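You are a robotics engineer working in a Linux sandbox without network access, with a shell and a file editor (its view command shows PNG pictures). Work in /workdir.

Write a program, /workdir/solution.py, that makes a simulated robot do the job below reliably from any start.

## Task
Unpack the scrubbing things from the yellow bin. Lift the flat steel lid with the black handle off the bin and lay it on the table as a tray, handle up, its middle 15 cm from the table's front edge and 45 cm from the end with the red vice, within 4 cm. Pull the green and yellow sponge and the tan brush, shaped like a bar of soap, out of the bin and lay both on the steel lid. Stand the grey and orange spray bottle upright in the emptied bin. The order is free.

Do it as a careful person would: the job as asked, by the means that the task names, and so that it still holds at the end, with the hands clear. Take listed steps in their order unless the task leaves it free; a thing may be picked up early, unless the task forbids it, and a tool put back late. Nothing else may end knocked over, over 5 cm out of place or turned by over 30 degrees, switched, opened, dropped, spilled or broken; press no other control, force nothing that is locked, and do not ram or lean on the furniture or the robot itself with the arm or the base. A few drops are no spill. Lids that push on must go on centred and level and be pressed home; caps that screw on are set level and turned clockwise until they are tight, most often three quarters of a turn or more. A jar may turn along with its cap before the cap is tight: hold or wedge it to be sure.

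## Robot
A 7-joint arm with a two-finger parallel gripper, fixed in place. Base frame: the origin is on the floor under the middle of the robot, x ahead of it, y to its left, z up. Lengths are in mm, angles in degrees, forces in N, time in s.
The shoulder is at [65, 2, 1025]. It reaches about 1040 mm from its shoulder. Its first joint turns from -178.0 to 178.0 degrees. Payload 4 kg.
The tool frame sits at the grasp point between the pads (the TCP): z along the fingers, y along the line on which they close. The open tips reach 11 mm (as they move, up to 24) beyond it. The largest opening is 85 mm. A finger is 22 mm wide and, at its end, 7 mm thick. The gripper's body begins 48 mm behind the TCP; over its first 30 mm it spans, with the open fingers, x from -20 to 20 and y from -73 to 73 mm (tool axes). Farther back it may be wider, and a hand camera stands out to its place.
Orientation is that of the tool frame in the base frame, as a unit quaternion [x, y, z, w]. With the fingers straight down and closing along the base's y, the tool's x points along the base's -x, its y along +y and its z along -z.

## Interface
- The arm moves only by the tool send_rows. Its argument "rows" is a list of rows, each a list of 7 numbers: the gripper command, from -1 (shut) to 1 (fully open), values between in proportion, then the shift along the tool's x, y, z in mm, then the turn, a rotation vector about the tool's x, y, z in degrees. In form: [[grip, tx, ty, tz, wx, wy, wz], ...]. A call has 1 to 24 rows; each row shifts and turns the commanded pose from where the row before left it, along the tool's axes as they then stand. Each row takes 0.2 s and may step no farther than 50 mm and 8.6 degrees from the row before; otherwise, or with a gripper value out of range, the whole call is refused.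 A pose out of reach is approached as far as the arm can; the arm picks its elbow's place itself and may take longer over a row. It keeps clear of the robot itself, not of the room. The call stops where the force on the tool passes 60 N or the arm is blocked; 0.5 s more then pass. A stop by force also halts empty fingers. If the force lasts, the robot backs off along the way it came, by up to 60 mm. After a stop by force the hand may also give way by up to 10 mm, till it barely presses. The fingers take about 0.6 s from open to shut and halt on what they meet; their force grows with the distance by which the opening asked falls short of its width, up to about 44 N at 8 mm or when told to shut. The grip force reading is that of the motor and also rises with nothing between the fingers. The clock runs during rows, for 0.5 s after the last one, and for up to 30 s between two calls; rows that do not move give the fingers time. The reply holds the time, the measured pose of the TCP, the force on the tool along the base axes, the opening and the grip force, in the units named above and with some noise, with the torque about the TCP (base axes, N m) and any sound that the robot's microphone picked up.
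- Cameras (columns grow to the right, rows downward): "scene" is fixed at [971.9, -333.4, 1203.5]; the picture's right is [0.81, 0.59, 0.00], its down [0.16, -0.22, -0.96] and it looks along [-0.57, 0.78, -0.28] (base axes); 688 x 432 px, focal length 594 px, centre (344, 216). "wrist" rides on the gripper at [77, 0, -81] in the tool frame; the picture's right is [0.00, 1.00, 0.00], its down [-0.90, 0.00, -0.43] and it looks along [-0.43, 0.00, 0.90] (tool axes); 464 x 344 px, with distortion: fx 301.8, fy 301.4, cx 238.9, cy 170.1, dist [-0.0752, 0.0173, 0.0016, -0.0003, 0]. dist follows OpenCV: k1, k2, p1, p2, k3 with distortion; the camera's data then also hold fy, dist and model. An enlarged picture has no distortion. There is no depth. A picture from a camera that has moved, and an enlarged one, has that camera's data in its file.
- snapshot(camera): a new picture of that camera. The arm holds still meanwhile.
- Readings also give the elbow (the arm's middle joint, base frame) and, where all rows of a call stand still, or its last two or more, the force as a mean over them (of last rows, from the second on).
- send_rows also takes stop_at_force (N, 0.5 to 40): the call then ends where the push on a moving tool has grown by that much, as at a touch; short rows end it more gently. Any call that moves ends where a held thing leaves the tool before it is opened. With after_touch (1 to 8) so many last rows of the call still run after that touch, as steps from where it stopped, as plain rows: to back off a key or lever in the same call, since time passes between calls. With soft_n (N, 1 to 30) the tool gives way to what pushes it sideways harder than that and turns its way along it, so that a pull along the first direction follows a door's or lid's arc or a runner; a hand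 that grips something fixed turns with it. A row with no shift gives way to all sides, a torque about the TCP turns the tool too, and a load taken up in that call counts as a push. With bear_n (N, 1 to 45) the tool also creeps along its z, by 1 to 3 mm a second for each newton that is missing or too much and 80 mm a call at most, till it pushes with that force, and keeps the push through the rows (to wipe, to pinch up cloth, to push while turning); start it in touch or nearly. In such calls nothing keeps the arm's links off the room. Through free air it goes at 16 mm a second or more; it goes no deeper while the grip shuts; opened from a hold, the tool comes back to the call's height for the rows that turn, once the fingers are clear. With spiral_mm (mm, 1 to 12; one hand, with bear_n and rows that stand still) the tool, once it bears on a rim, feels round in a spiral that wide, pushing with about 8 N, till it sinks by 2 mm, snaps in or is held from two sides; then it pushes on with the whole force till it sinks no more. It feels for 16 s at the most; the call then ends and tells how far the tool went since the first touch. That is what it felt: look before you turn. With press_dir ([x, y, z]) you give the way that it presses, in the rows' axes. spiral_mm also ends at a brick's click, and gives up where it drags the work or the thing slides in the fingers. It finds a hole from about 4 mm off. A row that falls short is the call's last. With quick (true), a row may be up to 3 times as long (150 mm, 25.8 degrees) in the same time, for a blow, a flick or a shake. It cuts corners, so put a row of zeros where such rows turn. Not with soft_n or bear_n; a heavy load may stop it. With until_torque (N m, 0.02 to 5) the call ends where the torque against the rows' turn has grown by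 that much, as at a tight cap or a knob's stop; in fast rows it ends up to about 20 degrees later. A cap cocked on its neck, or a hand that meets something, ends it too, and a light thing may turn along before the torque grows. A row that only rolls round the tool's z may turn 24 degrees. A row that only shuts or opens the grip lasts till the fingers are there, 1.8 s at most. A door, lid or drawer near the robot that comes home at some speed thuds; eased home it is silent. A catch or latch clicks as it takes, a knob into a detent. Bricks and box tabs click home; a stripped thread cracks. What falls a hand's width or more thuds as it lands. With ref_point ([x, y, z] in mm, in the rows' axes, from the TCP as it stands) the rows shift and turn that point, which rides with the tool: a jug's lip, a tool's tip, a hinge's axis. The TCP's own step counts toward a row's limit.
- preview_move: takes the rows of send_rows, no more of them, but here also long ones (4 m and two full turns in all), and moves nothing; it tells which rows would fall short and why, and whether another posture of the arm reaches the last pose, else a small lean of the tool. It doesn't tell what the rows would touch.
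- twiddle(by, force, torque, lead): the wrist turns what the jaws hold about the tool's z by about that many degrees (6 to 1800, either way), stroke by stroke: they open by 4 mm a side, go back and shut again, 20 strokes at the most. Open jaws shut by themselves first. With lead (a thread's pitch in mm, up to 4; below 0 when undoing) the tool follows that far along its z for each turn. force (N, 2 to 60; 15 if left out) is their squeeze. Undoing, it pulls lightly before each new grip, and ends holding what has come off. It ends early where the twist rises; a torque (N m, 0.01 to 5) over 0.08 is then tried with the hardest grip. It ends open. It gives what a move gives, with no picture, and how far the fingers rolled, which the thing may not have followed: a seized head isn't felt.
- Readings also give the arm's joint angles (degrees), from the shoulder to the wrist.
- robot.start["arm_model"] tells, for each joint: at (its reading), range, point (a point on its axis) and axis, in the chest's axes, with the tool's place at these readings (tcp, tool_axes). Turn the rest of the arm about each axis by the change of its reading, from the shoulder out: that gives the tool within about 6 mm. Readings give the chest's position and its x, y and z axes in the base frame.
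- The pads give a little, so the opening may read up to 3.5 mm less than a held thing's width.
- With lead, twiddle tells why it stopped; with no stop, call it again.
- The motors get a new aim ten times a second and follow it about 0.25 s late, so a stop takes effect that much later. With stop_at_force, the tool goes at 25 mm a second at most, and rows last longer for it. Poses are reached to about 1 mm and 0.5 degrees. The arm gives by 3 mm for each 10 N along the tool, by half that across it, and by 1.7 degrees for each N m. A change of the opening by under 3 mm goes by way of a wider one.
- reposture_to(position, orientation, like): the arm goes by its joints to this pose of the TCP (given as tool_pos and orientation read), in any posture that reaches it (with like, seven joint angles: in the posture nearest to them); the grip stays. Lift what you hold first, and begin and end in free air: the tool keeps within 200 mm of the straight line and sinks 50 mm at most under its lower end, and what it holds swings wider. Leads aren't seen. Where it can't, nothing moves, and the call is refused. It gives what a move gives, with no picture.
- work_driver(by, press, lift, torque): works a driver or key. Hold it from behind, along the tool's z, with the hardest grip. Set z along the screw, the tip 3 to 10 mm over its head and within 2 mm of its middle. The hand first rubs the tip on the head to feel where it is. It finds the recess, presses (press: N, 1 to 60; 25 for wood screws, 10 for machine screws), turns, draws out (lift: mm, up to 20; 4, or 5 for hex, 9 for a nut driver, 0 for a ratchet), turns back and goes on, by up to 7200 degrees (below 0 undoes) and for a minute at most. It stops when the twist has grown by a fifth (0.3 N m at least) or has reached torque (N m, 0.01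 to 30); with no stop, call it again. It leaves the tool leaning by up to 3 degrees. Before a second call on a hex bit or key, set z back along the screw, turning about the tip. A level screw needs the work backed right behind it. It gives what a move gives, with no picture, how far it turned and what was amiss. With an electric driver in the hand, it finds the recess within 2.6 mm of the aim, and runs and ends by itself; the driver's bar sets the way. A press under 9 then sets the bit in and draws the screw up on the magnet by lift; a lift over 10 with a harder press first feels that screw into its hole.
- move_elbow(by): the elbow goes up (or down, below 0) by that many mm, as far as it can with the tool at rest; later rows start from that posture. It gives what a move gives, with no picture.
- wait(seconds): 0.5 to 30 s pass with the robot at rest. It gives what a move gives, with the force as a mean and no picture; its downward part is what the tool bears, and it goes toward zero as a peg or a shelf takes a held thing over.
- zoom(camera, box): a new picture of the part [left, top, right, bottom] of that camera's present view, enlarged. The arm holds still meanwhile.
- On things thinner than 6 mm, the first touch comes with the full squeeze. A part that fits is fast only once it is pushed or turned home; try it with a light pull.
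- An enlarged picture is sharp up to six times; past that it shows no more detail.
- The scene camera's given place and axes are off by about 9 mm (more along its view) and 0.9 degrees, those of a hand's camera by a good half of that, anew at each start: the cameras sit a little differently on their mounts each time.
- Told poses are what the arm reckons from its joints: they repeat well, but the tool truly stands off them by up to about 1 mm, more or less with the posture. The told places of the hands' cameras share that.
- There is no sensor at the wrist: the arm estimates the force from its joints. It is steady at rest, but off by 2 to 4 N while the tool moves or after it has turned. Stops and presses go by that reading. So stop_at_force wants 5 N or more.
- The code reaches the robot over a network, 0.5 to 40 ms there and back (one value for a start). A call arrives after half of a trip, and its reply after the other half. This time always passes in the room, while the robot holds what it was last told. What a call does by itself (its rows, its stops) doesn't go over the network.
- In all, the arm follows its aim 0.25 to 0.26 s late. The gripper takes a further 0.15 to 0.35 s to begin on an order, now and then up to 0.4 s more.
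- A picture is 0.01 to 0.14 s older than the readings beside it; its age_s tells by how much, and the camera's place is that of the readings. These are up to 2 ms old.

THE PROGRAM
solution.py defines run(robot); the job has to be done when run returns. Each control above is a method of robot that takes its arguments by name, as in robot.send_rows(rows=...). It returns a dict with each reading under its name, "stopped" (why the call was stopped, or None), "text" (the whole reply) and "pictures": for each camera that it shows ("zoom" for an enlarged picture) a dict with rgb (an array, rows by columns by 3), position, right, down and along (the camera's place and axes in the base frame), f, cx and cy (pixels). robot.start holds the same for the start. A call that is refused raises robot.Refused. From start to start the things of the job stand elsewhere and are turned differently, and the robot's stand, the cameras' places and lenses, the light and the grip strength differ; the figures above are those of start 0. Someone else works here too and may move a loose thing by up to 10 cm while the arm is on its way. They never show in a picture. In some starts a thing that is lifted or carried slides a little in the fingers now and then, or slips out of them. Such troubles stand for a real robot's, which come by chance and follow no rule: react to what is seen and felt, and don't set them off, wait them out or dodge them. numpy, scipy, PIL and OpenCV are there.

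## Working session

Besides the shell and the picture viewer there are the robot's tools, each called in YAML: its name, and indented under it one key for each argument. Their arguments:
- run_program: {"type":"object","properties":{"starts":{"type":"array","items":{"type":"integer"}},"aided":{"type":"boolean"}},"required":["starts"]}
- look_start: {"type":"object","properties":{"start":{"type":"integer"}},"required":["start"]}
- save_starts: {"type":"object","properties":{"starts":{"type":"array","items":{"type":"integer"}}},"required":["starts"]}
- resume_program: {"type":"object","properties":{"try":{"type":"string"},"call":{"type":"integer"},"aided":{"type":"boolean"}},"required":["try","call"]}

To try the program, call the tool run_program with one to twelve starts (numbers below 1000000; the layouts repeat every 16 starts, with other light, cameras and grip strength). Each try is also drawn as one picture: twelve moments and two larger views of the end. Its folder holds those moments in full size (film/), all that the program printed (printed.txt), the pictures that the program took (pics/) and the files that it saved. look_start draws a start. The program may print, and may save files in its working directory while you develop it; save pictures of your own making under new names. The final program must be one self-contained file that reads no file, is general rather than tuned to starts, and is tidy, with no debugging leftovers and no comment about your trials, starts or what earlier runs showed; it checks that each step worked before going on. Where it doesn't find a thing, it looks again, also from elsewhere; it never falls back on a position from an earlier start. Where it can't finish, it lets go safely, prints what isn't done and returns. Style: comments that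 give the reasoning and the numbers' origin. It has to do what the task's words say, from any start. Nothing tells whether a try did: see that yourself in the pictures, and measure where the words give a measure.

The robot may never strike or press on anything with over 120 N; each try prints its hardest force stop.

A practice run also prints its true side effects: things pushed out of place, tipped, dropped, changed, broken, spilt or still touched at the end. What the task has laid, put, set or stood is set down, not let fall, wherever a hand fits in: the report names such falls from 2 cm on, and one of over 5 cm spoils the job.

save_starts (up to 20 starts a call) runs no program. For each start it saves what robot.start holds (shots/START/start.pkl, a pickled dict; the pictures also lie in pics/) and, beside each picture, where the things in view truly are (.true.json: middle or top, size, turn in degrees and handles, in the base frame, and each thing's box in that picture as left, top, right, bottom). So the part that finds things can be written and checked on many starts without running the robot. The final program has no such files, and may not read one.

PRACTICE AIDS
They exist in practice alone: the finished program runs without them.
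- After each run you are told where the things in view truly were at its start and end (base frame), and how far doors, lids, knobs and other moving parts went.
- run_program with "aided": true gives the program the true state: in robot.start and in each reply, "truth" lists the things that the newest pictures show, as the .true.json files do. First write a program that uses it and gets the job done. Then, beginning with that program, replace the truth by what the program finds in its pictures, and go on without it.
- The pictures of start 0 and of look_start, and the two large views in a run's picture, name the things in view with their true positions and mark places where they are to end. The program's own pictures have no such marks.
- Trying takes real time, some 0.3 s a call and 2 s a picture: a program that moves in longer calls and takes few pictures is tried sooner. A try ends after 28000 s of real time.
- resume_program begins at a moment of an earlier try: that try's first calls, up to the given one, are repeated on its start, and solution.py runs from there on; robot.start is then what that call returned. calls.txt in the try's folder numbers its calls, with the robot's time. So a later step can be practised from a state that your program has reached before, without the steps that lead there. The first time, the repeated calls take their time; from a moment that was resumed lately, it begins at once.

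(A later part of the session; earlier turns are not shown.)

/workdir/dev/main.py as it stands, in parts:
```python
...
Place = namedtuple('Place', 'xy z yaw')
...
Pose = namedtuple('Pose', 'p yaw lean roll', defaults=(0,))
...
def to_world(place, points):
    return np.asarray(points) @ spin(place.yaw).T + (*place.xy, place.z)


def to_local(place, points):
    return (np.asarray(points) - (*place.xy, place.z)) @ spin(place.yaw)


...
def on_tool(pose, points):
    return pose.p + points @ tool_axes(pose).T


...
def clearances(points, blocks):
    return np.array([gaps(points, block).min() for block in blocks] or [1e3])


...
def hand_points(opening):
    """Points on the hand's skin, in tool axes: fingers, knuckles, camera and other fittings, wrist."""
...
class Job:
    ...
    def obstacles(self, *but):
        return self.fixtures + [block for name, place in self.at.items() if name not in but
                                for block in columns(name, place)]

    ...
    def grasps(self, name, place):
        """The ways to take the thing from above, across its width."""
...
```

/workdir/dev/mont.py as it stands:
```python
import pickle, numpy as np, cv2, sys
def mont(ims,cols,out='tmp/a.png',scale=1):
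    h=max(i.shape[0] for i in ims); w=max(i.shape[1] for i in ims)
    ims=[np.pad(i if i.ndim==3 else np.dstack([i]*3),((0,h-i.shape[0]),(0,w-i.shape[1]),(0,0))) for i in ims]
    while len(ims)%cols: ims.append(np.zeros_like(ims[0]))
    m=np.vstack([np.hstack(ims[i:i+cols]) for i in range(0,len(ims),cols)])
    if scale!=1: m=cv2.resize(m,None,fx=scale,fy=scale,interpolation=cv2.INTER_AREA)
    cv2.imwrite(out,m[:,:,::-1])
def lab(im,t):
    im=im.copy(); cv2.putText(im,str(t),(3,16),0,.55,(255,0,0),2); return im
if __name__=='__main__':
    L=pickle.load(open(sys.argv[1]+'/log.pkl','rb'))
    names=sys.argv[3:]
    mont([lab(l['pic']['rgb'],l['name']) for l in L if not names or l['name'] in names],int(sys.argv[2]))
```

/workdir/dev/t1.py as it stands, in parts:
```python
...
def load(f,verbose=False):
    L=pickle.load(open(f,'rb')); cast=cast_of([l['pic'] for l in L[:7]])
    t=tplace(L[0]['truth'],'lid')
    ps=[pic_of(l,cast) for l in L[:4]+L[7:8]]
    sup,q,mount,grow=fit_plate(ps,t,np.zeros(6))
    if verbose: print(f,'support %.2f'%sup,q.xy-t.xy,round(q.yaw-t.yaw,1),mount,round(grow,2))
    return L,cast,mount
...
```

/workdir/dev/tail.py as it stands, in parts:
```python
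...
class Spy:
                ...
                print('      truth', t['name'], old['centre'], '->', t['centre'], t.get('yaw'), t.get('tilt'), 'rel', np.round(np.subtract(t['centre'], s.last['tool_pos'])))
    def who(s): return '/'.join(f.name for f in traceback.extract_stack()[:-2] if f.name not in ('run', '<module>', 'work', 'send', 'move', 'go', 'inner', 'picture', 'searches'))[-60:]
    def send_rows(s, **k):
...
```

```bash
cd /workdir; cat > dev/sh.py <<'E'
import pickle,sys
sys.path.insert(0,'/workdir/dev')
from mont import *
L=pickle.load(open(sys.argv[1]+'/log.pkl','rb'))['log']
idx=[int(a) for a in sys.argv[3:]] or range(len(L))
c=int(sys.argv[2])
mont([lab(L[i]['pic']['rgb'],'%d %s'%(i,L[i]['who'][-28:])) for i in idx],c,scale=min(1,1800/(464*c)))
E
cut -c1-170 runs/011_start0/out.txt | sed 's/survey\///' | head -150; python3 dev/sh.py runs/011_start0 6
```

```text
  #1 t=1.4 _run_module_as_main/_run_code/travel [372.7, 45.1, 1179.9] F [1.8, -0.4, 0.9] w 85.3 0.0 [114 -24  72  83  24 104 142]  
  #2 t=2.5 _run_module_as_main/_run_code/open_to [372.7, 45.0, 1179.9] F [1.6, -0.5, 1.2] w 85.3 0.1 [114 -24  72  83  24 104 142]  
  #3 t=8.1 _run_module_as_main/_run_code/sweep/travel [376.9, -156.7, 1235.3] F [6.1, 3.8, -5.5] w 85.3 0.2 [ 11 -20  42  95 -12  72  44]  
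  #4 t=10.0 _run_module_as_main/_run_code/sweep/travel [377.8, -209.4, 1250.3] F [5.9, 3.4, -5.3] w 85.3 0.2 [-22 -23   6 105   7  50  -7]  
  #5 pic 0 _run_module_as_main/_run_code/sweep
  #6 t=12.3 _run_module_as_main/_run_code/sweep/travel [439.8, -2.6, 1248.8] F [6.4, 4.0, -4.9] w 85.3 0.1 [ -4 -23  -2 105  -3  50   3]  
  #7 pic 1 _run_module_as_main/_run_code/sweep
  #8 t=14.7 _run_module_as_main/_run_code/sweep/travel [379.2, 205.0, 1251.3] F [6.8, 3.7, -2.0] w 85.3 0.0 [ 14 -23  -9 104 -13  51  13]  
  #9 pic 2 _run_module_as_main/_run_code/sweep
  #10 t=17.1 _run_module_as_main/_run_code/sweep/travel [216.6, 345.4, 1249.6] F [6.1, 5.5, -1.9] w 85.3 0.0 [ 31 -24 -16 104 -23  54  23]  
  #11 pic 3 _run_module_as_main/_run_code/sweep
  #12 t=22.9 _run_module_as_main/_run_code/sweep/travel [3.1, 375.5, 1250.6] F [5.5, 2.3, 0.7] w 85.3 0.1 [151 -28  23 105  36  59 -35]  
  #13 pic 4 _run_module_as_main/_run_code/sweep
  #14 t=26.9 _run_module_as_main/_run_code/find_lid/look/travel [483.4, 270.8, 1233.5] F [4.3, 2.0, -2.4] w 85.3 0.0 [169 -30  93  59  42  99 -25]  
  #15 pic 5 _run_module_as_main/_run_code/find_lid/look
    locate lid 885 0.79 (array([470.2, 411.6]), 123.8) true ([469.0, 413.0, 901.0], -56.0)
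    locate lid 760 0.17 (array([ 46.7, 220.8]), 0.1) true ([469.0, 413.0, 901.0], -56.0)
  #16 t=32.9 _run_module_as_main/_run_code/find_lid/look/travel [474.9, 319.7, 1156.4] F [5.1, 2.2, 0.1] w 85.3 0.0 [175 -42 100  54  29 100  56]  
  #17 pic 6 _run_module_as_main/_run_code/find_lid/look
  #18 t=35.9 _run_module_as_main/_run_code/find_lid/look/travel [439.1, 373.8, 1069.5] F [4.8, 3.5, -2.6] w 85.3 0.0 [175 -39  94  85  49  75 -31]  
  #19 pic 7 _run_module_as_main/_run_code/find_lid/look
  #20 t=37.9 _run_module_as_main/_run_code/find_lid/look/travel [347.3, 288.2, 1108.5] F [7.1, 3.8, -3.1] w 85.3 0.0 [122 -31  44 126  62  48 -61]  
  #21 pic 8 _run_module_as_main/_run_code/find_lid/look
  #22 t=42.7 _run_module_as_main/_run_code/find_lid/look/travel [400.9, 409.5, 1124.3] F [5.9, 1.5, -4.2] w 85.3 0.0 [ 73  40  38  42  -5 107 -98]  
  #23 pic 9 _run_module_as_main/_run_code/find_lid/look
    calibrate 0.88 Place(xy=array([469.2, 412.1]), z=885, yaw=np.float64(123.45438324770845)) [-3.33 -1.63 -1.91 -0.42  0.14  0.25]
  #24 t=49.5 un_module_as_main/_run_code/measure_table/look/travel [18.3, 678.4, 1196.3] F [5.6, 3.8, 1.3] w 85.3 0.0 [ 80  21 -22  71  15  43 -10]  
  #25 pic 10 _run_module_as_main/_run_code/measure_table/look
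    locate bottle 760 0.00 None true ([779.0, 207.0, 872.0], 163.0)
    locate bottle 760 0.48 (array([769.6, 209.7]), 346.4) true ([779.0, 207.0, 872.0], 163.0)
    locate bottle 760 0.53 (array([765.2, 208.9]), 342.8) true ([779.0, 207.0, 872.0], 163.0)
    locate bottle 760 0.12 (array([798. , 616.8]), 128.9) true ([779.0, 207.0, 872.0], 163.0)
    locate bottle 760 0.05 (array([198. , 706.4]), 322.2) true ([779.0, 207.0, 872.0], 163.0)
    locate bottle 760 0.17 (array([193.6, 717. ]), 62.0) true ([779.0, 207.0, 872.0], 163.0)
  #26 t=61.4 _module_as_main/_run_code/find/close_look/look/travel [631.1, 99.9, 1093.5] F [5.5, 4.2, -2.7] w 85.3 0.1 [  7  22  28  96 -70  66 104]  
  #27 t=62.3 _module_as_main/_run_code/find/close_look/look/travel [658.1, 74.4, 1089.2] F [6.0, 4.3, -4.0] w 85.3 0.1 [  5  26  30  91 -72  68 104]  
  #28 pic 11 _run_module_as_main/_run_code/find/close_look/look
  #29 t=65.9 _module_as_main/_run_code/find/close_look/look/travel [602.6, 263.7, 1090.0] F [8.1, 3.5, -6.1] w 85.3 0.0 [ 92  64 106  92 -51  52 -14]  
  #30 pic 12 _run_module_as_main/_run_code/find/close_look/look
    locate bottle 762 0.44 (array([767.8, 208.7]), 344.0) true ([779.0, 207.0, 872.0], 163.0)
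  #31 t=72.4 odule_as_main/_run_code/in_place/find/close_look/look/travel [436.3, 377.4, 1127.9] F [6.1, 0.4, -3.0] w 85.3 0.0 [ 91  32  83  76 -41  82  31]  
  #32 pic 13 _run_module_as_main/_run_code/in_place/find/close_look/look
    locate lid 885 0.94 (array([467.6, 411.9]), 123.6) true ([469.0, 413.0, 901.0], -56.0)
    locate lid 760 0.14 (array([160.5, 248.1]), 179.4) true ([469.0, 413.0, 901.0], -56.0)
  #33 t=77.7 _run_module_as_main/_run_code/transfer/take/travel [466.2, 411.8, 977.5] F [3.8, 0.0, -0.3] w 85.3 0.1 [ 69  47  55  62 -37  87 101]  
  #34 t=79.2 _run_module_as_main/_run_code/transfer/take/open_to [466.2, 411.7, 977.6] F [2.8, -0.2, -0.4] w 45.2 0.1 [ 69  47  55  62 -37  87 101]  
  #35 pic 14 _run_module_as_main/_run_code/transfer/take/still_there
    still 0.48 [ 0. -1.  0.] 1.3
  #36 t=80.8 _run_module_as_main/_run_code/transfer/take/feel [467.6, 412.6, 956.0] F [0.8, 0.5, -0.5] w 45.2 0.0 [ 69  48  54  64 -37  84 102]  
  #37 pic 15 _run_module_as_main/_run_code/transfer/take/still_there
    still 0.36 [-4. -1.  0.] 1.3
  #38 t=83.2 _run_module_as_main/_run_code/transfer/take/feel [468.6, 411.3, 918.3] F [-0.4, -0.9, 0.6] w 45.2 0.0 [ 70  50  54  69 -39  79 103]  
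  #39 t=84.9 _run_module_as_main/_run_code/transfer/take/open_to [468.5, 411.3, 918.5] F [-1.6, -0.2, 0.5] w 7.6 43.4 [ 70  50  54  69 -38  79 104]  
  #40 t=86.0 _run_module_as_main/_run_code/transfer/take/open_to [468.5, 411.3, 918.5] F [-0.8, 0.2, 0.8] w 7.6 44.2 [ 70  50  54  69 -38  79 104]  
  #41 t=87.7 _run_module_as_main/_run_code/transfer/carry [467.5, 412.4, 958.2] F [-0.2, -0.4, -1.5] w 7.6 43.9 [ 69  48  55  65 -38  84 102]  
      truth bath lid [469.0, 413.0, 901.0] -> [468.0, 414.0, 941.0] -56.0 1 rel [  0.   2. -17.]
  #42 t=90.0 _run_module_as_main/_run_code/transfer/carry [467.5, 411.9, 978.3] F [0.1, -0.8, -0.5] w 7.6 44.3 [ 69  47  54  62 -36  87 101]  
      truth bath lid [468.0, 414.0, 941.0] -> [468.0, 413.0, 961.0] -56.0 0 rel [  0.   1. -17.]
  #43 t=94.3 _run_module_as_main/_run_code/transfer/carry/travel [208.3, 653.6, 977.4] F [-0.8, -0.5, -1.0] w 7.6 44.2 [ 86  60  48  25 -41 102  68]  
      truth bath lid [468.0, 413.0, 961.0] -> [208.0, 655.0, 960.0] -45.0 0 rel [ -0.   1. -17.]
  #44 t=96.2 _run_module_as_main/_run_code/transfer/carry/travel [214.8, 681.8, 892.2] F [-0.6, 0.2, -0.2] w 7.6 43.6 [ 85  68  49  23 -45  96  67]  
      truth bath lid [208.0, 655.0, 960.0] -> [214.0, 683.0, 874.0] -45.0 0 rel [ -1.   1. -18.]
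  #45 t=102.0 _run_module_as_main/_run_code/transfer/carry/set_down/feel [214.0, 682.5, 793.4] F [0.7, -0.6, -0.5] w 7.6 43.6 [ 88  72  46  35 -44  82  72] stopped in row
      truth bath lid [214.0, 683.0, 874.0] -> [214.0, 684.0, 776.0] -45.0 0 rel [  0.   2. -17.]
  #46 t=103.1 _run_module_as_main/_run_code/transfer/carry/set_down/feel [214.0, 682.4, 793.4] F [-0.2, -0.9, 0.1] w 7.6 43.5 [ 88  72  46  35 -44  82  72] stopped in row
  #47 t=105.0 _run_module_as_main/_run_code/transfer/open_to [214.4, 681.9, 793.2] F [-1.3, -0.7, -2.2] w 51.2 0.1 [ 88  72  46  36 -43  82  72]  
  #48 t=107.9 _run_module_as_main/_run_code/transfer [214.4, 680.2, 950.2] F [-1.1, -1.7, -1.1] w 51.2 0.2 [ 78  70  42   3 -42 108  59]  
  #49 t=110.8 odule_as_main/_run_code/in_place/find/close_look/look/travel [203.2, 635.0, 1129.6] F [2.0, 2.9, -1.7] w 51.2 0.1 [ 97  40  55  45 -39  89  16]  
  #50 t=112.3 dule_as_main/_run_code/in_place/find/close_look/look/open_to [203.3, 635.2, 1129.5] F [1.1, 1.7, -2.9] w 85.3 0.1 [ 97  40  55  45 -39  88  16]  
  #51 pic 16 _run_module_as_main/_run_code/in_place/find/close_look/look
    locate lid 885 0.19 (array([143. , 493.9]), -2.7) true ([214.0, 683.0, 776.0], -45.0)
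    locate lid 760 0.96 (array([212.4, 681.1]), 135.1) true ([214.0, 683.0, 776.0], -45.0)
  #52 t=117.4 odule_as_main/_run_code/in_place/find/close_look/look/travel [435.8, 378.2, 1128.6] F [3.0, 1.1, -3.1] w 85.3 0.0 [ 87  26  68  76 -31  78  24]  
  #53 pic 17 _run_module_as_main/_run_code/in_place/find/close_look/look
    locate brush 762 0.82 (array([445. , 445.5]), 124.9) true ([447.0, 446.0, 781.0], -56.0)
    locate sponge 762 0.95 (array([501. , 362.2]), 33.9) true ([503.0, 363.0, 780.0], None)
    locate bin 760 0.78 (array([477. , 399.5]), 303.6) true ([478.0, 400.0, 822.0], 34.0)
  #54 t=122.9 _run_module_as_main/_run_code/transfer/take/travel [445.1, 445.5, 949.9] F [-1.2, 0.0, 0.1] w 85.3 0.1 [ 62  44  38  66 -36  79 100]  
  #55 t=124.4 _run_module_as_main/_run_code/transfer/take/open_to [445.0, 445.5, 949.8] F [-1.6, -0.2, -0.6] w 50.0 0.0 [ 62  44  38  66 -36  79 100]  
  #56 pic 18 _run_module_as_main/_run_code/transfer/take/still_there
    still 0.72 [-1. -1.  0.] -1.2
  #57 t=129.8 _run_module_as_main/_run_code/transfer/take/feel [444.1, 446.3, 847.4] F [0.9, 0.1, 0.7] w 50.0 0.1 [ 62  50  35  74 -40  67 105]  
  #58 t=130.7 _run_module_as_main/_run_code/transfer/take/feel [444.1, 446.7, 839.4] F [0.1, 0.6, -0.8] w 50.0 0.1 [ 62  51  35  75 -40  66 106]  
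  #59 pic 19 _run_module_as_main/_run_code/transfer/take/still_there
    still 0.56 [-3. -1.  0.] -1.2
  #60 t=133.2 _run_module_as_main/_run_code/transfer/take/feel [444.6, 445.5, 800.7] F [-0.6, 0.7, -0.9] w 50.0 0.0 [ 62  54  34  77 -43  62 108]  
  #61 t=134.7 _run_module_as_main/_run_code/transfer/take/open_to [445.3, 445.6, 800.6] F [-1.1, 0.7, 0.2] w 36.0 43.9 [ 61  54  34  77 -43  62 109]  
  #62 t=135.8 _run_module_as_main/_run_code/transfer/take/open_to [445.3, 445.6, 800.6] F [-1.1, 1.0, 0.2] w 36.0 44.3 [ 61  54  34  77 -43  62 109]  
  #63 t=137.6 _run_module_as_main/_run_code/transfer/carry [450.3, 436.8, 840.5] F [-1.3, -0.1, 0.3] w 36.0 43.8 [ 61  51  36  76 -41  66 108]  
      truth parts brush [446.0, 446.0, 781.0] -> [452.0, 437.0, 821.0] -55.0 0 rel [  2.   0. -20.]
  #64 t=141.1 _run_module_as_main/_run_code/transfer/carry [451.5, 436.0, 949.0] F [0.4, 0.0, -1.8] w 36.0 43.8 [ 61  44  38  66 -36  80 101]  
      truth parts brush [452.0, 437.0, 821.0] -> [453.0, 436.0, 929.0] -56.0 1 rel [  2.   0. -20.]
  #65 t=143.2 _run_module_as_main/_run_code/transfer/carry/travel [451.6, 435.6, 979.7] F [-0.2, 0.0, -1.1] w 36.0 43.5 [ 60  43  38  63 -35  84  99]  
      truth parts brush [453.0, 436.0, 929.0] -> [453.0, 436.0, 960.0] -56.0 1 rel [  1.   0. -20.]
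  #66 t=146.5 _run_module_as_main/_run_code/transfer/carry/travel [227.2, 598.8, 978.2] F [-0.9, -0.9, -0.8] w 36.0 43.6 [ 85  45  36  57 -35  82  81]  
      truth parts brush [453.0, 436.0, 960.0] -> [228.0, 599.0, 959.0] -46.0 0 rel [  1.   0. -19.]
  #67 t=148.5 _run_module_as_main/_run_code/transfer/carry/travel [226.6, 596.2, 899.8] F [-0.5, 0.6, -0.3] w 36.0 43.8 [ 86  48  35  67 -37  71  86]  
      truth parts brush [228.0, 599.0, 959.0] -> [228.0, 597.0, 880.0] -45.0 1 rel [  1.   1. -20.]
  #68 pic 20 _run_module_as_main/_run_code/transfer/carry/target_moved
    locate lid 885 0.10 (array([184.5, 676.1]), 126.5) true ([214.0, 683.0, 776.0], -45.0)
    locate lid 760 0.56 (array([212.8, 683.6]), 135.1) true ([214.0, 683.0, 776.0], -45.0)
  #69 t=155.6 _run_module_as_main/_run_code/transfer/carry/set_down/feel [227.0, 596.1, 802.9] F [-0.3, -0.8, 0.1] w 36.0 44.1 [ 85  55  31  72 -40  60  90] stopped in ro
      truth parts brush [228.0, 597.0, 880.0] -> [228.0, 597.0, 783.0] -45.0 0 rel [  1.   1. -20.]
  #70 t=156.6 _run_module_as_main/_run_code/transfer/carry/set_down/feel [227.2, 596.2, 802.7] F [1.4, 1.9, 0.9] w 36.0 44.0 [ 85  55  31  72 -40  60  91] stopped in row 
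  #71 t=158.7 _run_module_as_main/_run_code/transfer/open_to [227.2, 596.2, 802.7] F [1.0, 2.0, 0.1] w 55.6 0.0 [ 85  55  31  72 -40  60  91]  
  #72 t=161.2 _run_module_as_main/_run_code/transfer [226.7, 596.6, 935.8] F [0.2, 1.0, -0.5] w 55.6 0.2 [ 85  46  33  63 -35  76  83]  
  #73 t=164.1 odule_as_main/_run_code/in_place/find/close_look/look/travel [201.2, 633.7, 1128.0] F [3.7, 1.5, -2.4] w 55.6 0.1 [ 96  40  51  46 -35  87  15]  
  #74 t=165.6 dule_as_main/_run_code/in_place/find/close_look/look/open_to [201.2, 633.7, 1127.9] F [3.7, 0.6, -2.3] w 85.3 0.1 [ 96  40  51  46 -35  87  15]  
  #75 pic 21 _run_module_as_main/_run_code/in_place/find/close_look/look
    locate lid 885 0.24 (array([148.2, 494.3]), 0.7) true ([214.0, 683.0, 776.0], -45.0)
    locate lid 760 0.96 (array([212.6, 681.4]), 135.1) true ([214.0, 683.0, 776.0], -45.0)
  #76 pic 22 _run_module_as_main/_run_code/in_place/find/close_look/look
    locate brush 762 0.69 (array([226.7, 594.9]), 134.8) true ([228.0, 597.0, 783.0], -45.0)
  #77 t=171.0 odule_as_main/_run_code/in_place/find/close_look/look/travel [443.3, 366.5, 1129.6] F [2.8, 1.0, -4.1] w 85.3 0.0 [ 84  24  64  76 -28  76  22]  
  #78 pic 23 _run_module_as_main/_run_code/in_place/find/close_look/look
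    locate sponge 762 0.95 (array([501.2, 362.2]), 33.3) true ([503.0, 363.0, 780.0], None)
    locate brush 762 0.87 (array([225.3, 597.6]), 134.0) true ([228.0, 597.0, 783.0], -45.0)
    locate bin 760 0.78 (array([477.6, 399.5]), 303.4) true ([478.0, 400.0, 822.0], 34.0)
  #79 t=174.7 _run_module_as_main/_run_code/transfer/take/travel [517.9, 374.3, 948.5] F [5.0, 0.5, -5.1] w 85.3 0.2 [ 69  53  60  60 -32  84  12]  
  #80 t=176.2 _run_module_as_main/_run_code/transfer/take/open_to [517.9, 374.3, 948.4] F [4.6, 0.5, -4.5] w 70.4 0.0 [ 69  53  60  60 -32  84  12]  
  #81 pic 24 _run_module_as_main/_run_code/transfer/take/still_there
    still 0.63 [0. 0. 0.] 2.5
  #82 t=181.6 _run_module_as_main/_run_code/transfer/take/feel [517.6, 374.8, 845.4] F [-0.3, 1.3, -1.2] w 70.4 0.1 [ 70  60  58  69 -37  72  14]  
  #83 t=182.5 _run_module_as_main/_run_code/transfer/take/feel [517.7, 374.5, 836.5] F [0.4, 0.1, 0.8] w 70.4 0.1 [ 70  60  57  69 -38  71  14]  
  #84 pic 25 _run_module_as_main/_run_code/transfer/take/still_there
    still 0.41 [-3. -0.  0.] 0.0
  #85 t=184.9 _run_module_as_main/_run_code/transfer/take/feel [517.7, 372.0, 798.1] F [-0.5, -1.1, 1.6] w 70.4 0.1 [ 70  63  55  71 -38  67  15]  
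  #86 t=186.4 _run_module_as_main/_run_code/transfer/take/open_to [517.8, 372.7, 800.2] F [-1.2, -0.5, 2.3] w 46.8 5.6 [ 70  63  55  71 -38  67  15]  
      truth sponge [503.0, 362.0, 780.0] -> [505.0, 359.0, 780.0] None None rel [-13. -14. -20.]
  #87 t=187.5 _run_module_as_main/_run_code/transfer/take/open_to [517.8, 372.7, 800.2] F [-1.0, -0.7, 2.7] w 46.8 5.8 [ 70  63  55  71 -38  67  15]  
  #88 t=189.2 _run_module_as_main/_run_code/transfer/carry [517.7, 372.9, 836.4] F [-0.7, 0.8, 0.6] w 46.3 4.2 [ 70  60  57  70 -37  71  14]  
      truth sponge [505.0, 359.0, 780.0] -> [505.0, 358.0, 811.0] None None rel [-13. -15. -25.]
  #89 t=191.9 _run_module_as_main/_run_code/transfer/carry [517.7, 372.5, 949.4] F [-2.1, -1.1, -1.0] w 46.3 4.8 [ 69  53  60  61 -32  84  13]  
      truth sponge [505.0, 358.0, 811.0] -> [505.0, 358.0, 924.0] None None rel [-13. -14. -25.]
  #90 t=194.0 _run_module_as_main/_run_code/transfer/carry/travel [517.9, 372.4, 978.7] F [-0.1, 0.3, 0.2] w 46.3 4.1 [ 68  52  60  57 -31  88  12]  
      truth sponge [505.0, 358.0, 924.0] -> [506.0, 358.0, 954.0] None None rel [-12. -14. -25.]
  #91 t=197.9 _run_module_as_main/_run_code/transfer/carry/travel [288.8, 626.3, 977.9] F [-1.8, 0.1, 1.9] w 46.3 3.6 [ 80  60  51  28 -43 101 -14]  
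      truth sponge [506.0, 358.0, 954.0] -> [276.0, 613.0, 952.0] None None rel [-13. -13. -26.]
  #92 t=199.9 _run_module_as_main/_run_code/transfer/carry/travel [296.6, 653.1, 896.9] F [-2.1, -0.6, 2.0] w 46.3 3.6 [ 79  67  48  26 -43  95 -15]  
      truth sponge [276.0, 613.0, 952.0] -> [283.0, 640.0, 871.0] None None rel [-14. -13. -26.]
  #93 pic 26 _run_module_as_main/_run_code/transfer/carry/target_moved
    locate lid 885 0.03 (array([283.1, 716. ]), 126.9) true ([214.0, 683.0, 776.0], -45.0)
    locate lid 760 0.69 (array([210.9, 682. ]), 134.7) true ([214.0, 683.0, 776.0], -45.0)
  #94 t=206.6 _run_module_as_main/_run_code/transfer/carry/set_down/feel [296.7, 654.3, 802.6] F [0.8, -1.8, 2.4] w 46.8 5.8 [ 82  72  48  36 -45  83 -10] stopped in row 
      truth sponge [283.0, 640.0, 871.0] -> [283.0, 641.0, 783.0] None None rel [-14. -13. -20.]
  #95 t=208.2 _run_module_as_main/_run_code/transfer/carry/set_down/feel [297.0, 653.7, 798.2] F [0.3, 1.3, 5.1] w 46.8 5.6 [ 82  71  48  38 -45  82 -10] stopped in row 4
  #96 t=209.3 _run_module_as_main/_run_code/transfer/carry/set_down/feel [297.3, 653.8, 793.6] F [-0.4, -0.2, 9.1] w 47.2 7.9 [ 82  72  48  38 -45  82 -10]  
  #97 t=211.7 _run_module_as_main/_run_code/transfer/open_to [296.9, 654.4, 796.7] F [1.1, 0.2, -0.6] w 76.9 0.1 [ 82  72  47  38 -45  82 -10]  
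      truth sponge [284.0, 641.0, 781.0] -> [282.0, 642.0, 782.0] None None rel [-15. -12. -15.]
  #98 t=214.2 _run_module_as_main/_run_code/transfer [297.1, 652.9, 926.0] F [0.1, 0.2, 0.1] w 76.9 0.0 [ 76  67  46  19 -42 100 -18]  
```

View /workdir/tmp/a.png

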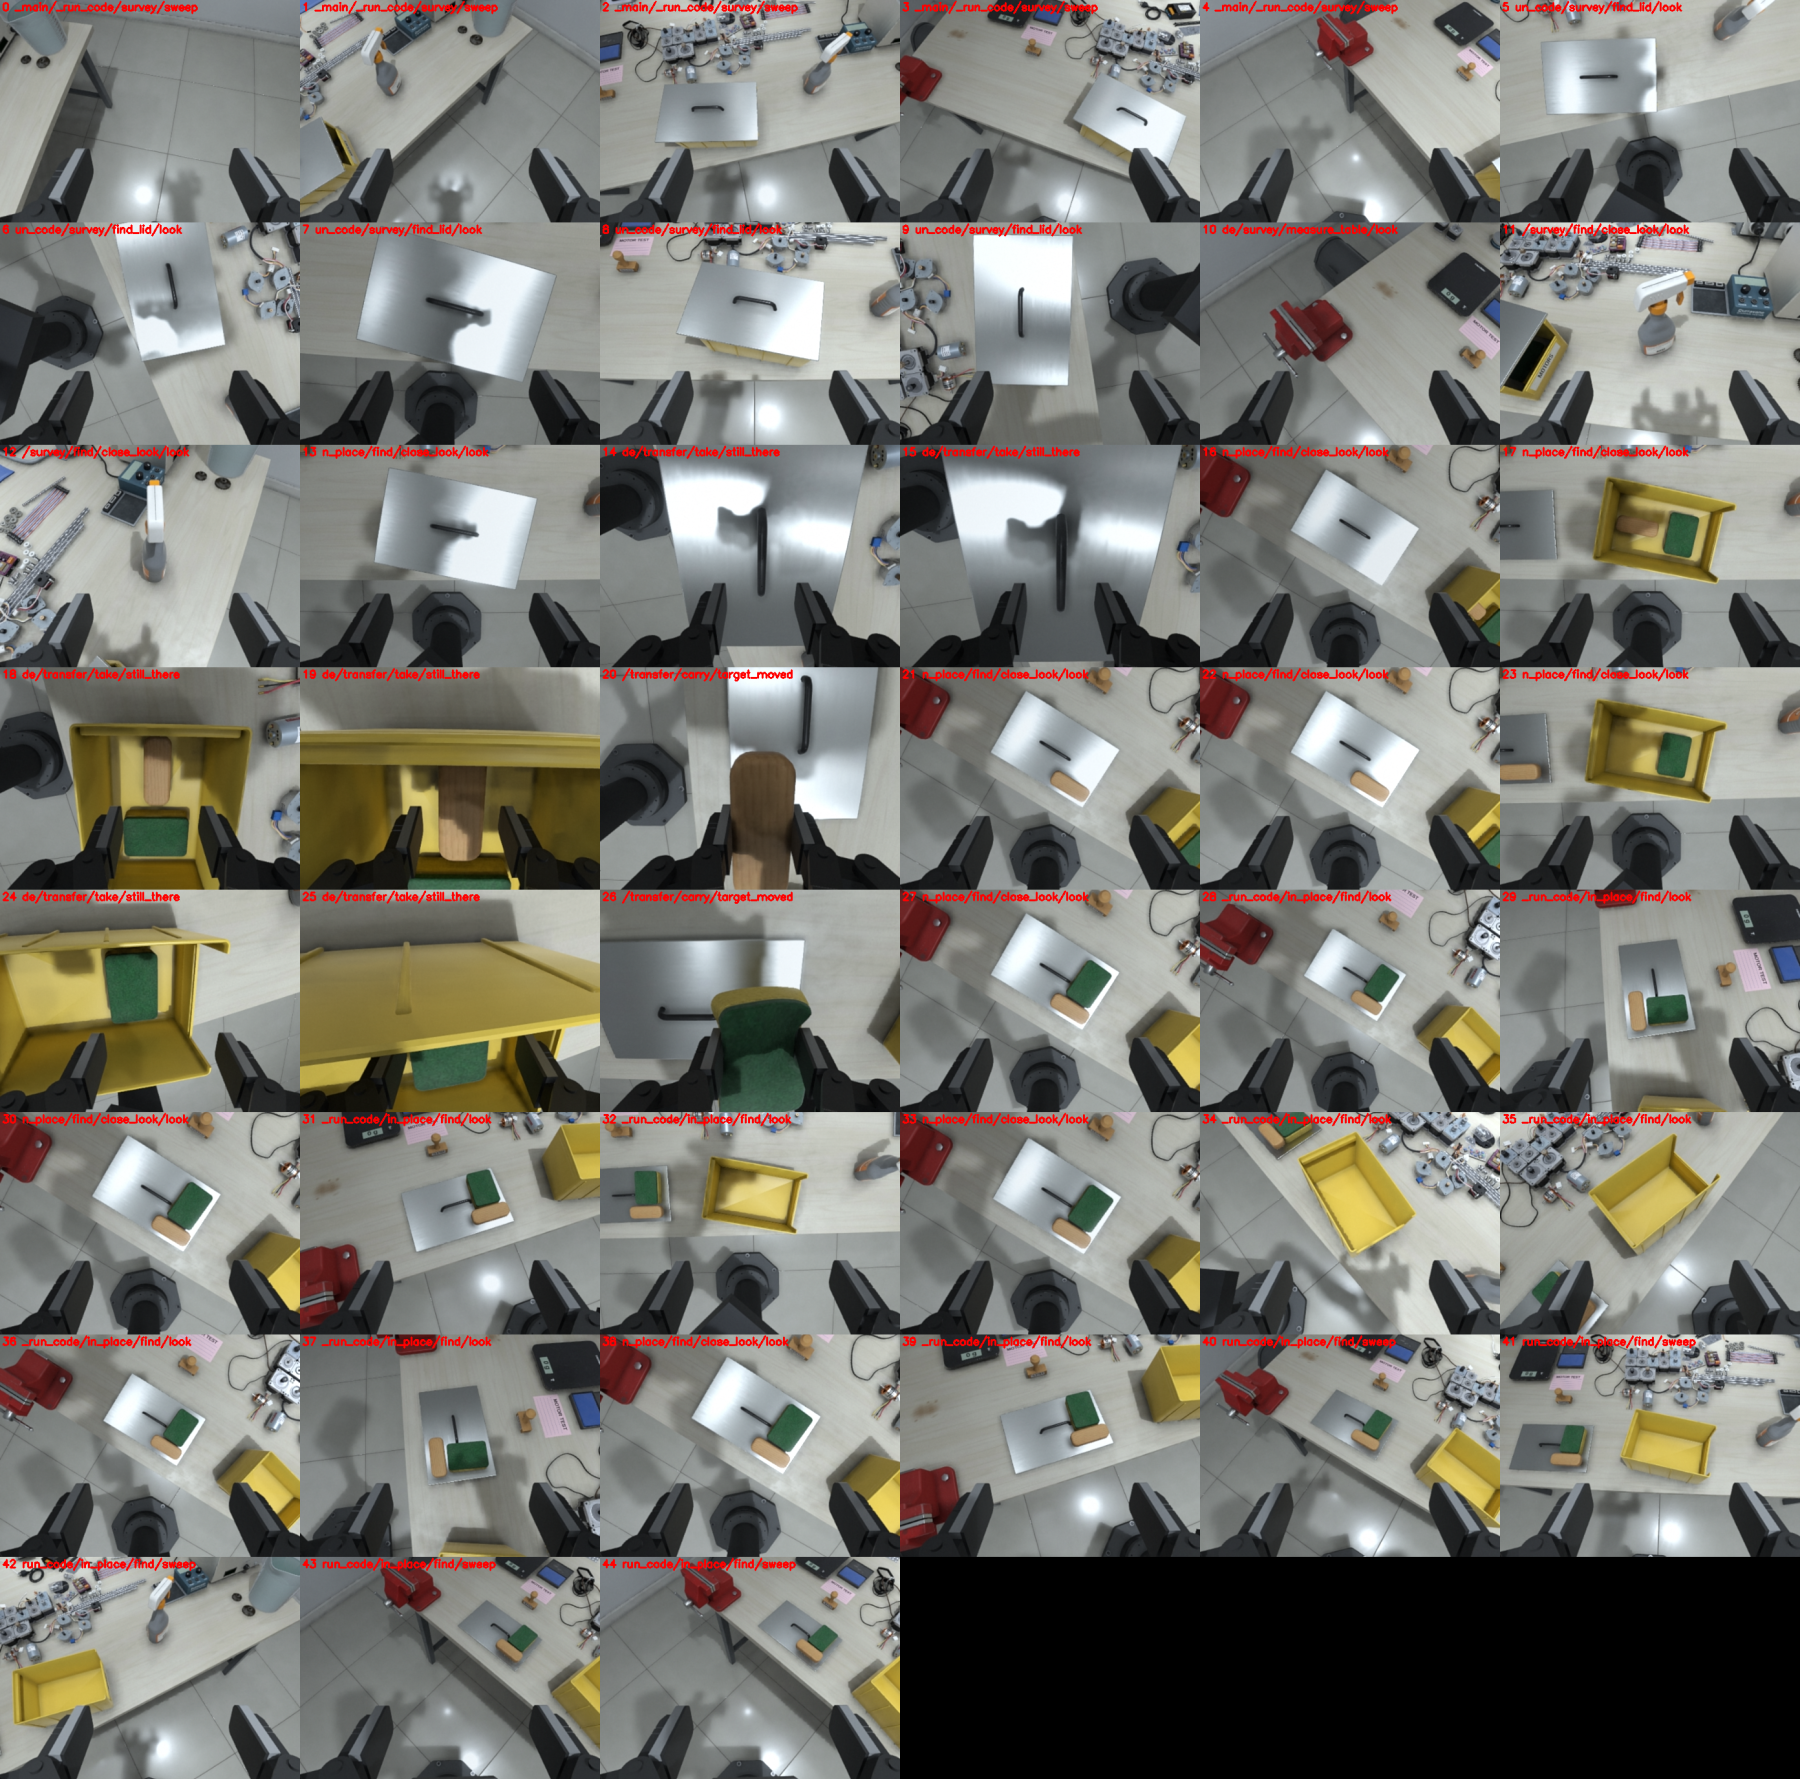

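```bash
cd /workdir; sed -i "s/if f.name not in ('run',/if f.name not in ('_run_module_as_main', '_run_code', 'survey', 'in_place', 'close_look', 'transfer', 'run',/" dev/tail.py; cut -c1-200 runs/011_start8/out.txt | sed 's/survey\///; s/[a-z_]*.main._run_code.//' | grep -v 'locate lid\|in_place' | sed -n '/brush 762 0.[0-9]* (array(\[13/,$p' | head -60;  python3 dev/sh.py runs/011_start8 5 23 24 25 29 30 31 35 36 40 41 42 43 44 45 46
```

```text
    locate brush 762 0.79 (array([132.8, 627.6]), 135.0) true ([134.0, 630.0, 783.0], -45.0)
    locate sponge 762 0.88 (array([558.2, 234.9]), 56.7) true ([558.0, 236.0, 780.0], None)
    locate bin 760 0.70 (array([522. , 260.4]), 325.6) true ([521.0, 261.0, 822.0], 56.0)
    locate brush 762 0.39 (array([640.2, 473.3]), -62.2) true ([134.0, 630.0, 783.0], -45.0)
  #79 t=172.6 transfer/take/travel [567.9, 252.2, 947.8] F [-0.2, -0.4, 0.0] w 85.3 0.1 [  6  56 -68  68  61  93  -9]  
  #80 t=174.1 transfer/take/open_to [567.9, 252.2, 948.0] F [-0.1, -1.2, -0.3] w 70.5 0.0 [  6  56 -68  68  61  93  -9]  
  #81 pic 24 transfer/take/still_there
    still 0.66 [-2.  1.  0.] -1.3
  #82 t=179.5 transfer/take/feel [570.0, 251.4, 844.9] F [0.0, 0.1, -1.4] w 70.5 0.1 [  5  63 -65  76  67  83 -16]  
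  #83 t=180.6 transfer/take/feel [569.7, 250.7, 836.6] F [0.6, 0.8, 1.2] w 70.5 0.1 [  4  63 -64  77  67  82 -16]  
  #84 pic 25 transfer/take/still_there
    still 0.00 [0. 0. 0.] 0.0
  #85 t=181.8 transfer/open_to [570.2, 251.1, 836.3] F [0.4, 0.4, 0.1] w 70.5 0.0 [  4  63 -64  77  67  82 -16]  
  #86 t=183.9 transfer [570.0, 251.5, 935.1] F [0.2, -0.9, 0.5] w 70.5 0.0 [  5  56 -67  70  61  91 -10]  
Looking again: the sponge is no longer where it was seen.
    locate brush 762 0.79 (array([133.4, 627.2]), 134.6) true ([134.0, 630.0, 783.0], -45.0)
    locate sponge 762 0.89 (array([557.6, 234.4]), 56.1) true ([558.0, 236.0, 780.0], None)
    locate bin 760 0.69 (array([521.5, 260.9]), 325.6) true ([521.0, 261.0, 822.0], 56.0)
    locate brush 762 0.39 (array([622.1, 502.4]), -61.6) true ([134.0, 630.0, 783.0], -45.0)
  #93 t=198.5 transfer/take/travel [569.5, 251.7, 948.7] F [0.1, -0.4, 1.5] w 85.3 0.1 [  5  57 -71  68  64  94 -11]  
  #94 t=200.0 transfer/take/open_to [569.5, 251.6, 948.6] F [0.3, -0.3, 1.1] w 70.5 0.1 [  5  57 -71  68  64  94 -11]  
  #95 pic 29 transfer/take/still_there
    still 0.67 [-2. -0.  0.] 0.0
  #96 t=205.3 transfer/take/feel [568.2, 250.2, 845.4] F [0.2, 0.7, 0.2] w 70.5 0.1 [  4  64 -67  77  68  84 -17]  
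  #97 t=206.2 transfer/take/feel [568.2, 249.8, 836.8] F [0.2, -0.7, 0.3] w 70.5 0.1 [  4  64 -66  77  68  83 -18]  
  #98 pic 30 transfer/take/still_there
    still 0.00 [0. 0. 0.] 0.0
  #99 t=207.4 transfer/open_to [568.2, 250.3, 837.1] F [0.1, -0.5, 0.7] w 70.5 0.0 [  4  64 -66  77  68  83 -18]  
  #100 t=209.5 transfer [568.1, 250.4, 934.9] F [0.2, 0.7, -1.6] w 70.5 0.0 [  4  57 -70  70  63  92 -12]  
Looking again: the sponge is no longer where it was seen.
    locate brush 762 0.79 (array([132.9, 627. ]), 134.6) true ([134.0, 630.0, 783.0], -45.0)
    locate sponge 762 0.88 (array([558.1, 234.4]), 56.1) true ([558.0, 236.0, 780.0], None)
    locate bin 760 0.69 (array([522.3, 260.3]), 325.6) true ([521.0, 261.0, 822.0], 56.0)
    locate brush 762 0.40 (array([648.1, 447.8]), 118.1) true ([134.0, 630.0, 783.0], -45.0)
  #108 t=224.6 transfer/take/travel [568.8, 251.1, 947.5] F [0.0, -0.3, -0.3] w 85.3 0.1 [  4  58 -74  68  66  96 -12]  
  #109 t=226.1 transfer/take/open_to [568.8, 251.0, 947.6] F [-0.4, -1.6, -0.5] w 70.5 0.1 [  4  58 -74  68  66  96 -12]  
  #110 pic 34 transfer/take/still_there
    still 0.68 [-2.  1.  0.] 0.0
  #111 t=231.5 transfer/take/feel [569.9, 251.6, 843.9] F [0.6, 0.9, 0.4] w 70.5 0.0 [  4  66 -70  76  71  87 -18]  
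  #112 t=232.4 transfer/take/feel [569.6, 252.3, 835.5] F [-0.4, 0.4, -0.3] w 70.5 0.1 [  4  66 -69  76  72  86 -18]  
  #113 pic 35 transfer/take/still_there
    still 0.00 [0. 0. 0.] 0.0
  #114 t=233.6 transfer/open_to [569.8, 252.3, 835.9] F [-0.2, 0.9, -0.5] w 70.5 0.2 [  4  66 -69  76  72  86 -18]  
  #115 t=235.7 transfer [570.0, 252.0, 934.5] F [0.9, 0.4, -1.1] w 70.5 0.0 [  4  59 -74  69  66  95 -12]  
Looking again: the sponge is no longer where it was seen.
    locate brush 762 0.79 (array([132.6, 627.3]), 134.6) true ([134.0, 630.0, 783.0], -45.0)
    locate sponge 762 0.88 (array([557.5, 234.4]), 56.1) true ([558.0, 236.0, 780.0], None)
    locate bin 760 0.69 (array([521.2, 259.5]), 325.9) true ([521.0, 261.0, 822.0], 56.0)
    locate brush 762 0.39 (array([647.5, 451.3]), -62.2) true ([134.0, 630.0, 783.0], -45.0)
  #122 t=250.5 transfer/take/travel [568.6, 251.6, 948.3] F [0.7, 1.3, -0.3] w 85.3 0.1 [  0  58 -79  74  68  92 -14]  
  #123 t=251.8 transfer/take/open_to [568.6, 251.6, 948.3] F [1.0, 1.4, -0.3] w 70.5 0.1 [  0  58 -79  74  68  92 -14]  
  #124 pic 39 transfer/take/still_there
    still 0.67 [0. 0. 0.] 0.0
  #125 t=257.1 transfer/take/feel [568.7, 251.6, 845.5] F [-0.9, -0.2, -0.8] w 70.5 0.0 [  0  66 -74  82  75  83 -21]  
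  #126 t=258.1 transfer/take/feel [568.6, 252.0, 836.5] F [-0.5, -0.6, 1.4] w 70.5 0.0 [  0  66 -73  83  75  82 -22]  
  #127 pic 40 transfer/take/still_there
    still 0.35 [-2.3 -0.   0. ] -1.3
  #128 t=260.4 transfer/take/feel [568.3, 251.2, 799.6] F [0.0, 1.9, 1.2] w 70.5 1.2 [  0  69 -71  84  78  79 -24]  
      truth sponge [558.0, 236.0, 780.0] -> [556.0, 237.0, 788.0] None None rel [-12. -14. -12.]
  #129 t=262.1 transfer/take/open_to [569.1, 250.8, 798.3] F [1.0, -0.3, -1.2] w 43.2 1.5 [  0  69 -71  84  78  79 -24]  
```

View /workdir/tmp/a.png

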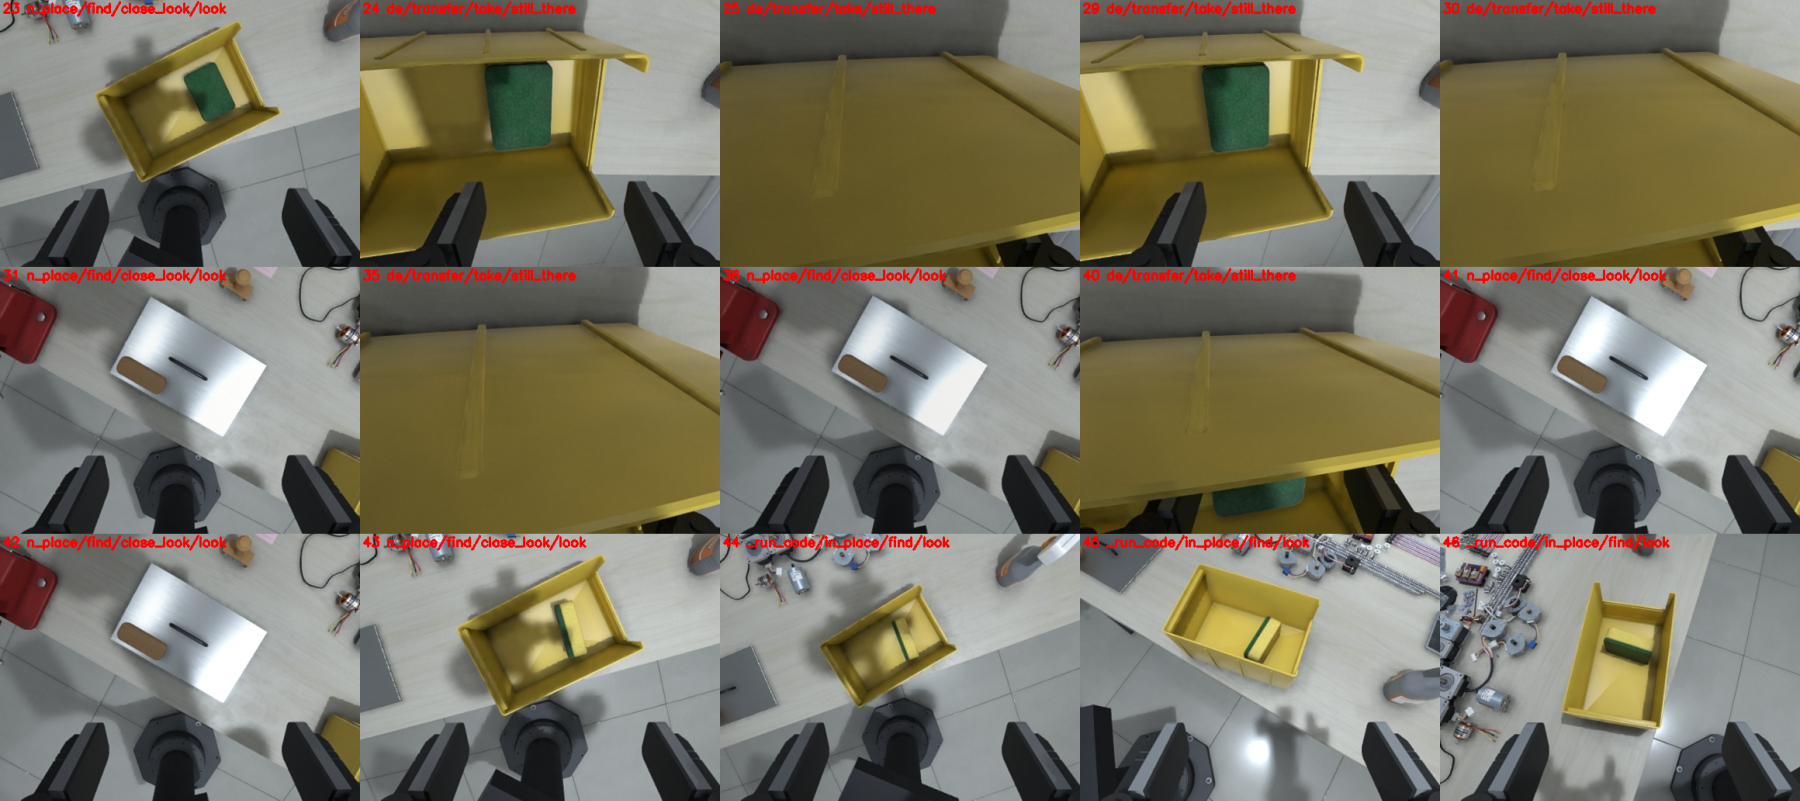

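```bash
cd /workdir; cat > tmp/g.py <<'E'
import sys,pickle; sys.path.insert(0,'dev')
from main import *
np.set_printoptions(precision=1,suppress=True,linewidth=200)
class R: start=pickle.load(open('shots/0/start.pkl','rb'))
j=Job(R)
b=Place(np.array([478.,400]),760,-56); j.at['bin']=b
s=Place(to_world(b,(45,0,0))[:2],764,34); j.at['sponge']=s
for c,room,p in j.grasps('sponge',s)[:4]: print(round(c,1),round(room,1),to_local(s,p.p),p[1:],clearances(on_tool(p,hand_points(70)),j.obstacles('sponge')))
for w in (70,78):
 for lean in (0,10,15,20):
  for roll in (6,12,15):
    p=Pose(to_world(s,(0,0,32+17.5-18)),34,lean,-roll); q=p._replace(roll=roll)
    print(w,lean,roll,clearances(on_tool(p,hand_points(w)),j.obstacles('sponge')),clearances(on_tool(q,hand_points(w)),j.obstacles('sponge')))
E
python3 tmp/g.py
```

```text
24.3 6.7 [20.   0.  34.4] (34, 0, -12) [ 6.7 35.  24.2 63.4 60.7 10.8]
24.6 7.6 [20.   0.  34.4] (34, -5, -12) [ 7.6 42.4 21.7 65.8 60.4  9.3]
27.2 7.7 [20.   0.  34.4] (34, 10, -12) [ 8.2 17.7 28.9 51.7 60.3  7.7]
29.8 5.7 [20.   0.  34.4] (34, 5, -12) [ 5.7 26.6 26.5 58.5 60.4  9.3]
70 0 6 [ 0.2 15.  43.2 43.2 68.7  2.6] [ 0.2 15.  43.  39.2 82.6 -3.3]
70 0 12 [ 0.2 15.  43.6 43.6 60.7  8.6] [ 0.2 15.  33.9 29.  86.4 -2.5]
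70 0 15 [ 0.2 15.  44.  44.  57.  12.3] [ 0.2 15.  29.  23.6 88.5 -2. ]
70 10 6 [ 3.  -1.4 48.  29.  68.5  2.2] [ 3.  -1.4 43.8 28.4 82.2 -3.4]
70 10 12 [ 0.1 -1.6 48.5 33.2 60.3  6.1] [ 0.1 -1.6 33.5 28.  85.6 -3.2]
70 10 15 [-0.3 -1.6 48.9 35.8 56.6  9.4] [-0.3 -1.6 28.1 23.1 87.6 -2.9]
70 15 6 [10.3  0.3 50.5 22.1 68.5  2. ] [10.3  0.3 44.  21.3 82.  -3.4]
70 15 12 [ 7.8  0.3 51.  26.9 60.3  5.2] [ 7.8  0.3 33.4 21.8 85.2 -3.3]
70 15 15 [ 6.4  0.3 51.5 30.1 56.6  7.9] [ 6.4  0.3 28.1 19.2 87.1 -3.4]
70 20 6 [20.  -0.3 51.  15.6 68.6  1.8] [20.  -0.3 45.1 14.6 81.8 -3.5]
70 20 12 [17.9 -0.3 50.8 21.2 60.5  4.8] [17.9 -0.3 34.  17.5 84.8 -2.9]
70 20 15 [16.7 -0.3 50.8 25.  56.8  6.7] [16.7 -0.3 28.4 14.1 86.5 -3. ]
78 0 6 [ 0.2 15.  43.  43.  68.7  2.2] [ 0.2 15.  43.  39.2 78.9 -2.5]
78 0 12 [ 0.2 15.  43.2 43.2 60.7  9.5] [ 0.2 15.  33.9 29.  83.  -2.8]
78 0 15 [ 0.2 15.  43.5 43.5 57.  13.3] [ 0.2 15.  29.  23.6 85.3 -2.2]
78 10 6 [ 3.  -1.4 48.2 29.  68.5 -1.3] [ 3.  -1.4 43.8 28.4 78.5 -2.8]
78 10 12 [ 0.1 -1.6 48.4 33.2 60.3  6. ] [ 0.1 -1.6 33.5 28.  82.2 -3.5]
78 10 15 [-0.3 -1.6 48.7 35.7 56.6  9.8] [-0.3 -1.6 28.1 23.1 84.4 -3.1]
78 15 6 [10.3  0.3 50.8 22.1 68.5 -1.7] [10.3  0.3 44.  21.3 78.3 -2.9]
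78 15 12 [ 7.8  0.3 50.8 26.9 60.3  3.9] [ 7.8  0.3 33.4 21.8 81.8 -3. ]
78 15 15 [ 6.4  0.3 50.8 30.1 56.6  7.8] [ 6.4  0.3 28.1 19.2 83.8 -3.3]
78 20 6 [20.  -0.3 50.2 15.6 68.6 -2. ] [20.  -0.3 45.1 14.6 78.  -2.9]
78 20 12 [17.9 -0.3 50.1 21.2 60.5  1.9] [17.9 -0.3 34.  17.5 81.3 -3.1]
78 20 15 [16.7 -0.3 50.1 25.  56.8  5.6] [16.7 -0.3 28.4 14.1 83.2 -2.8]
```

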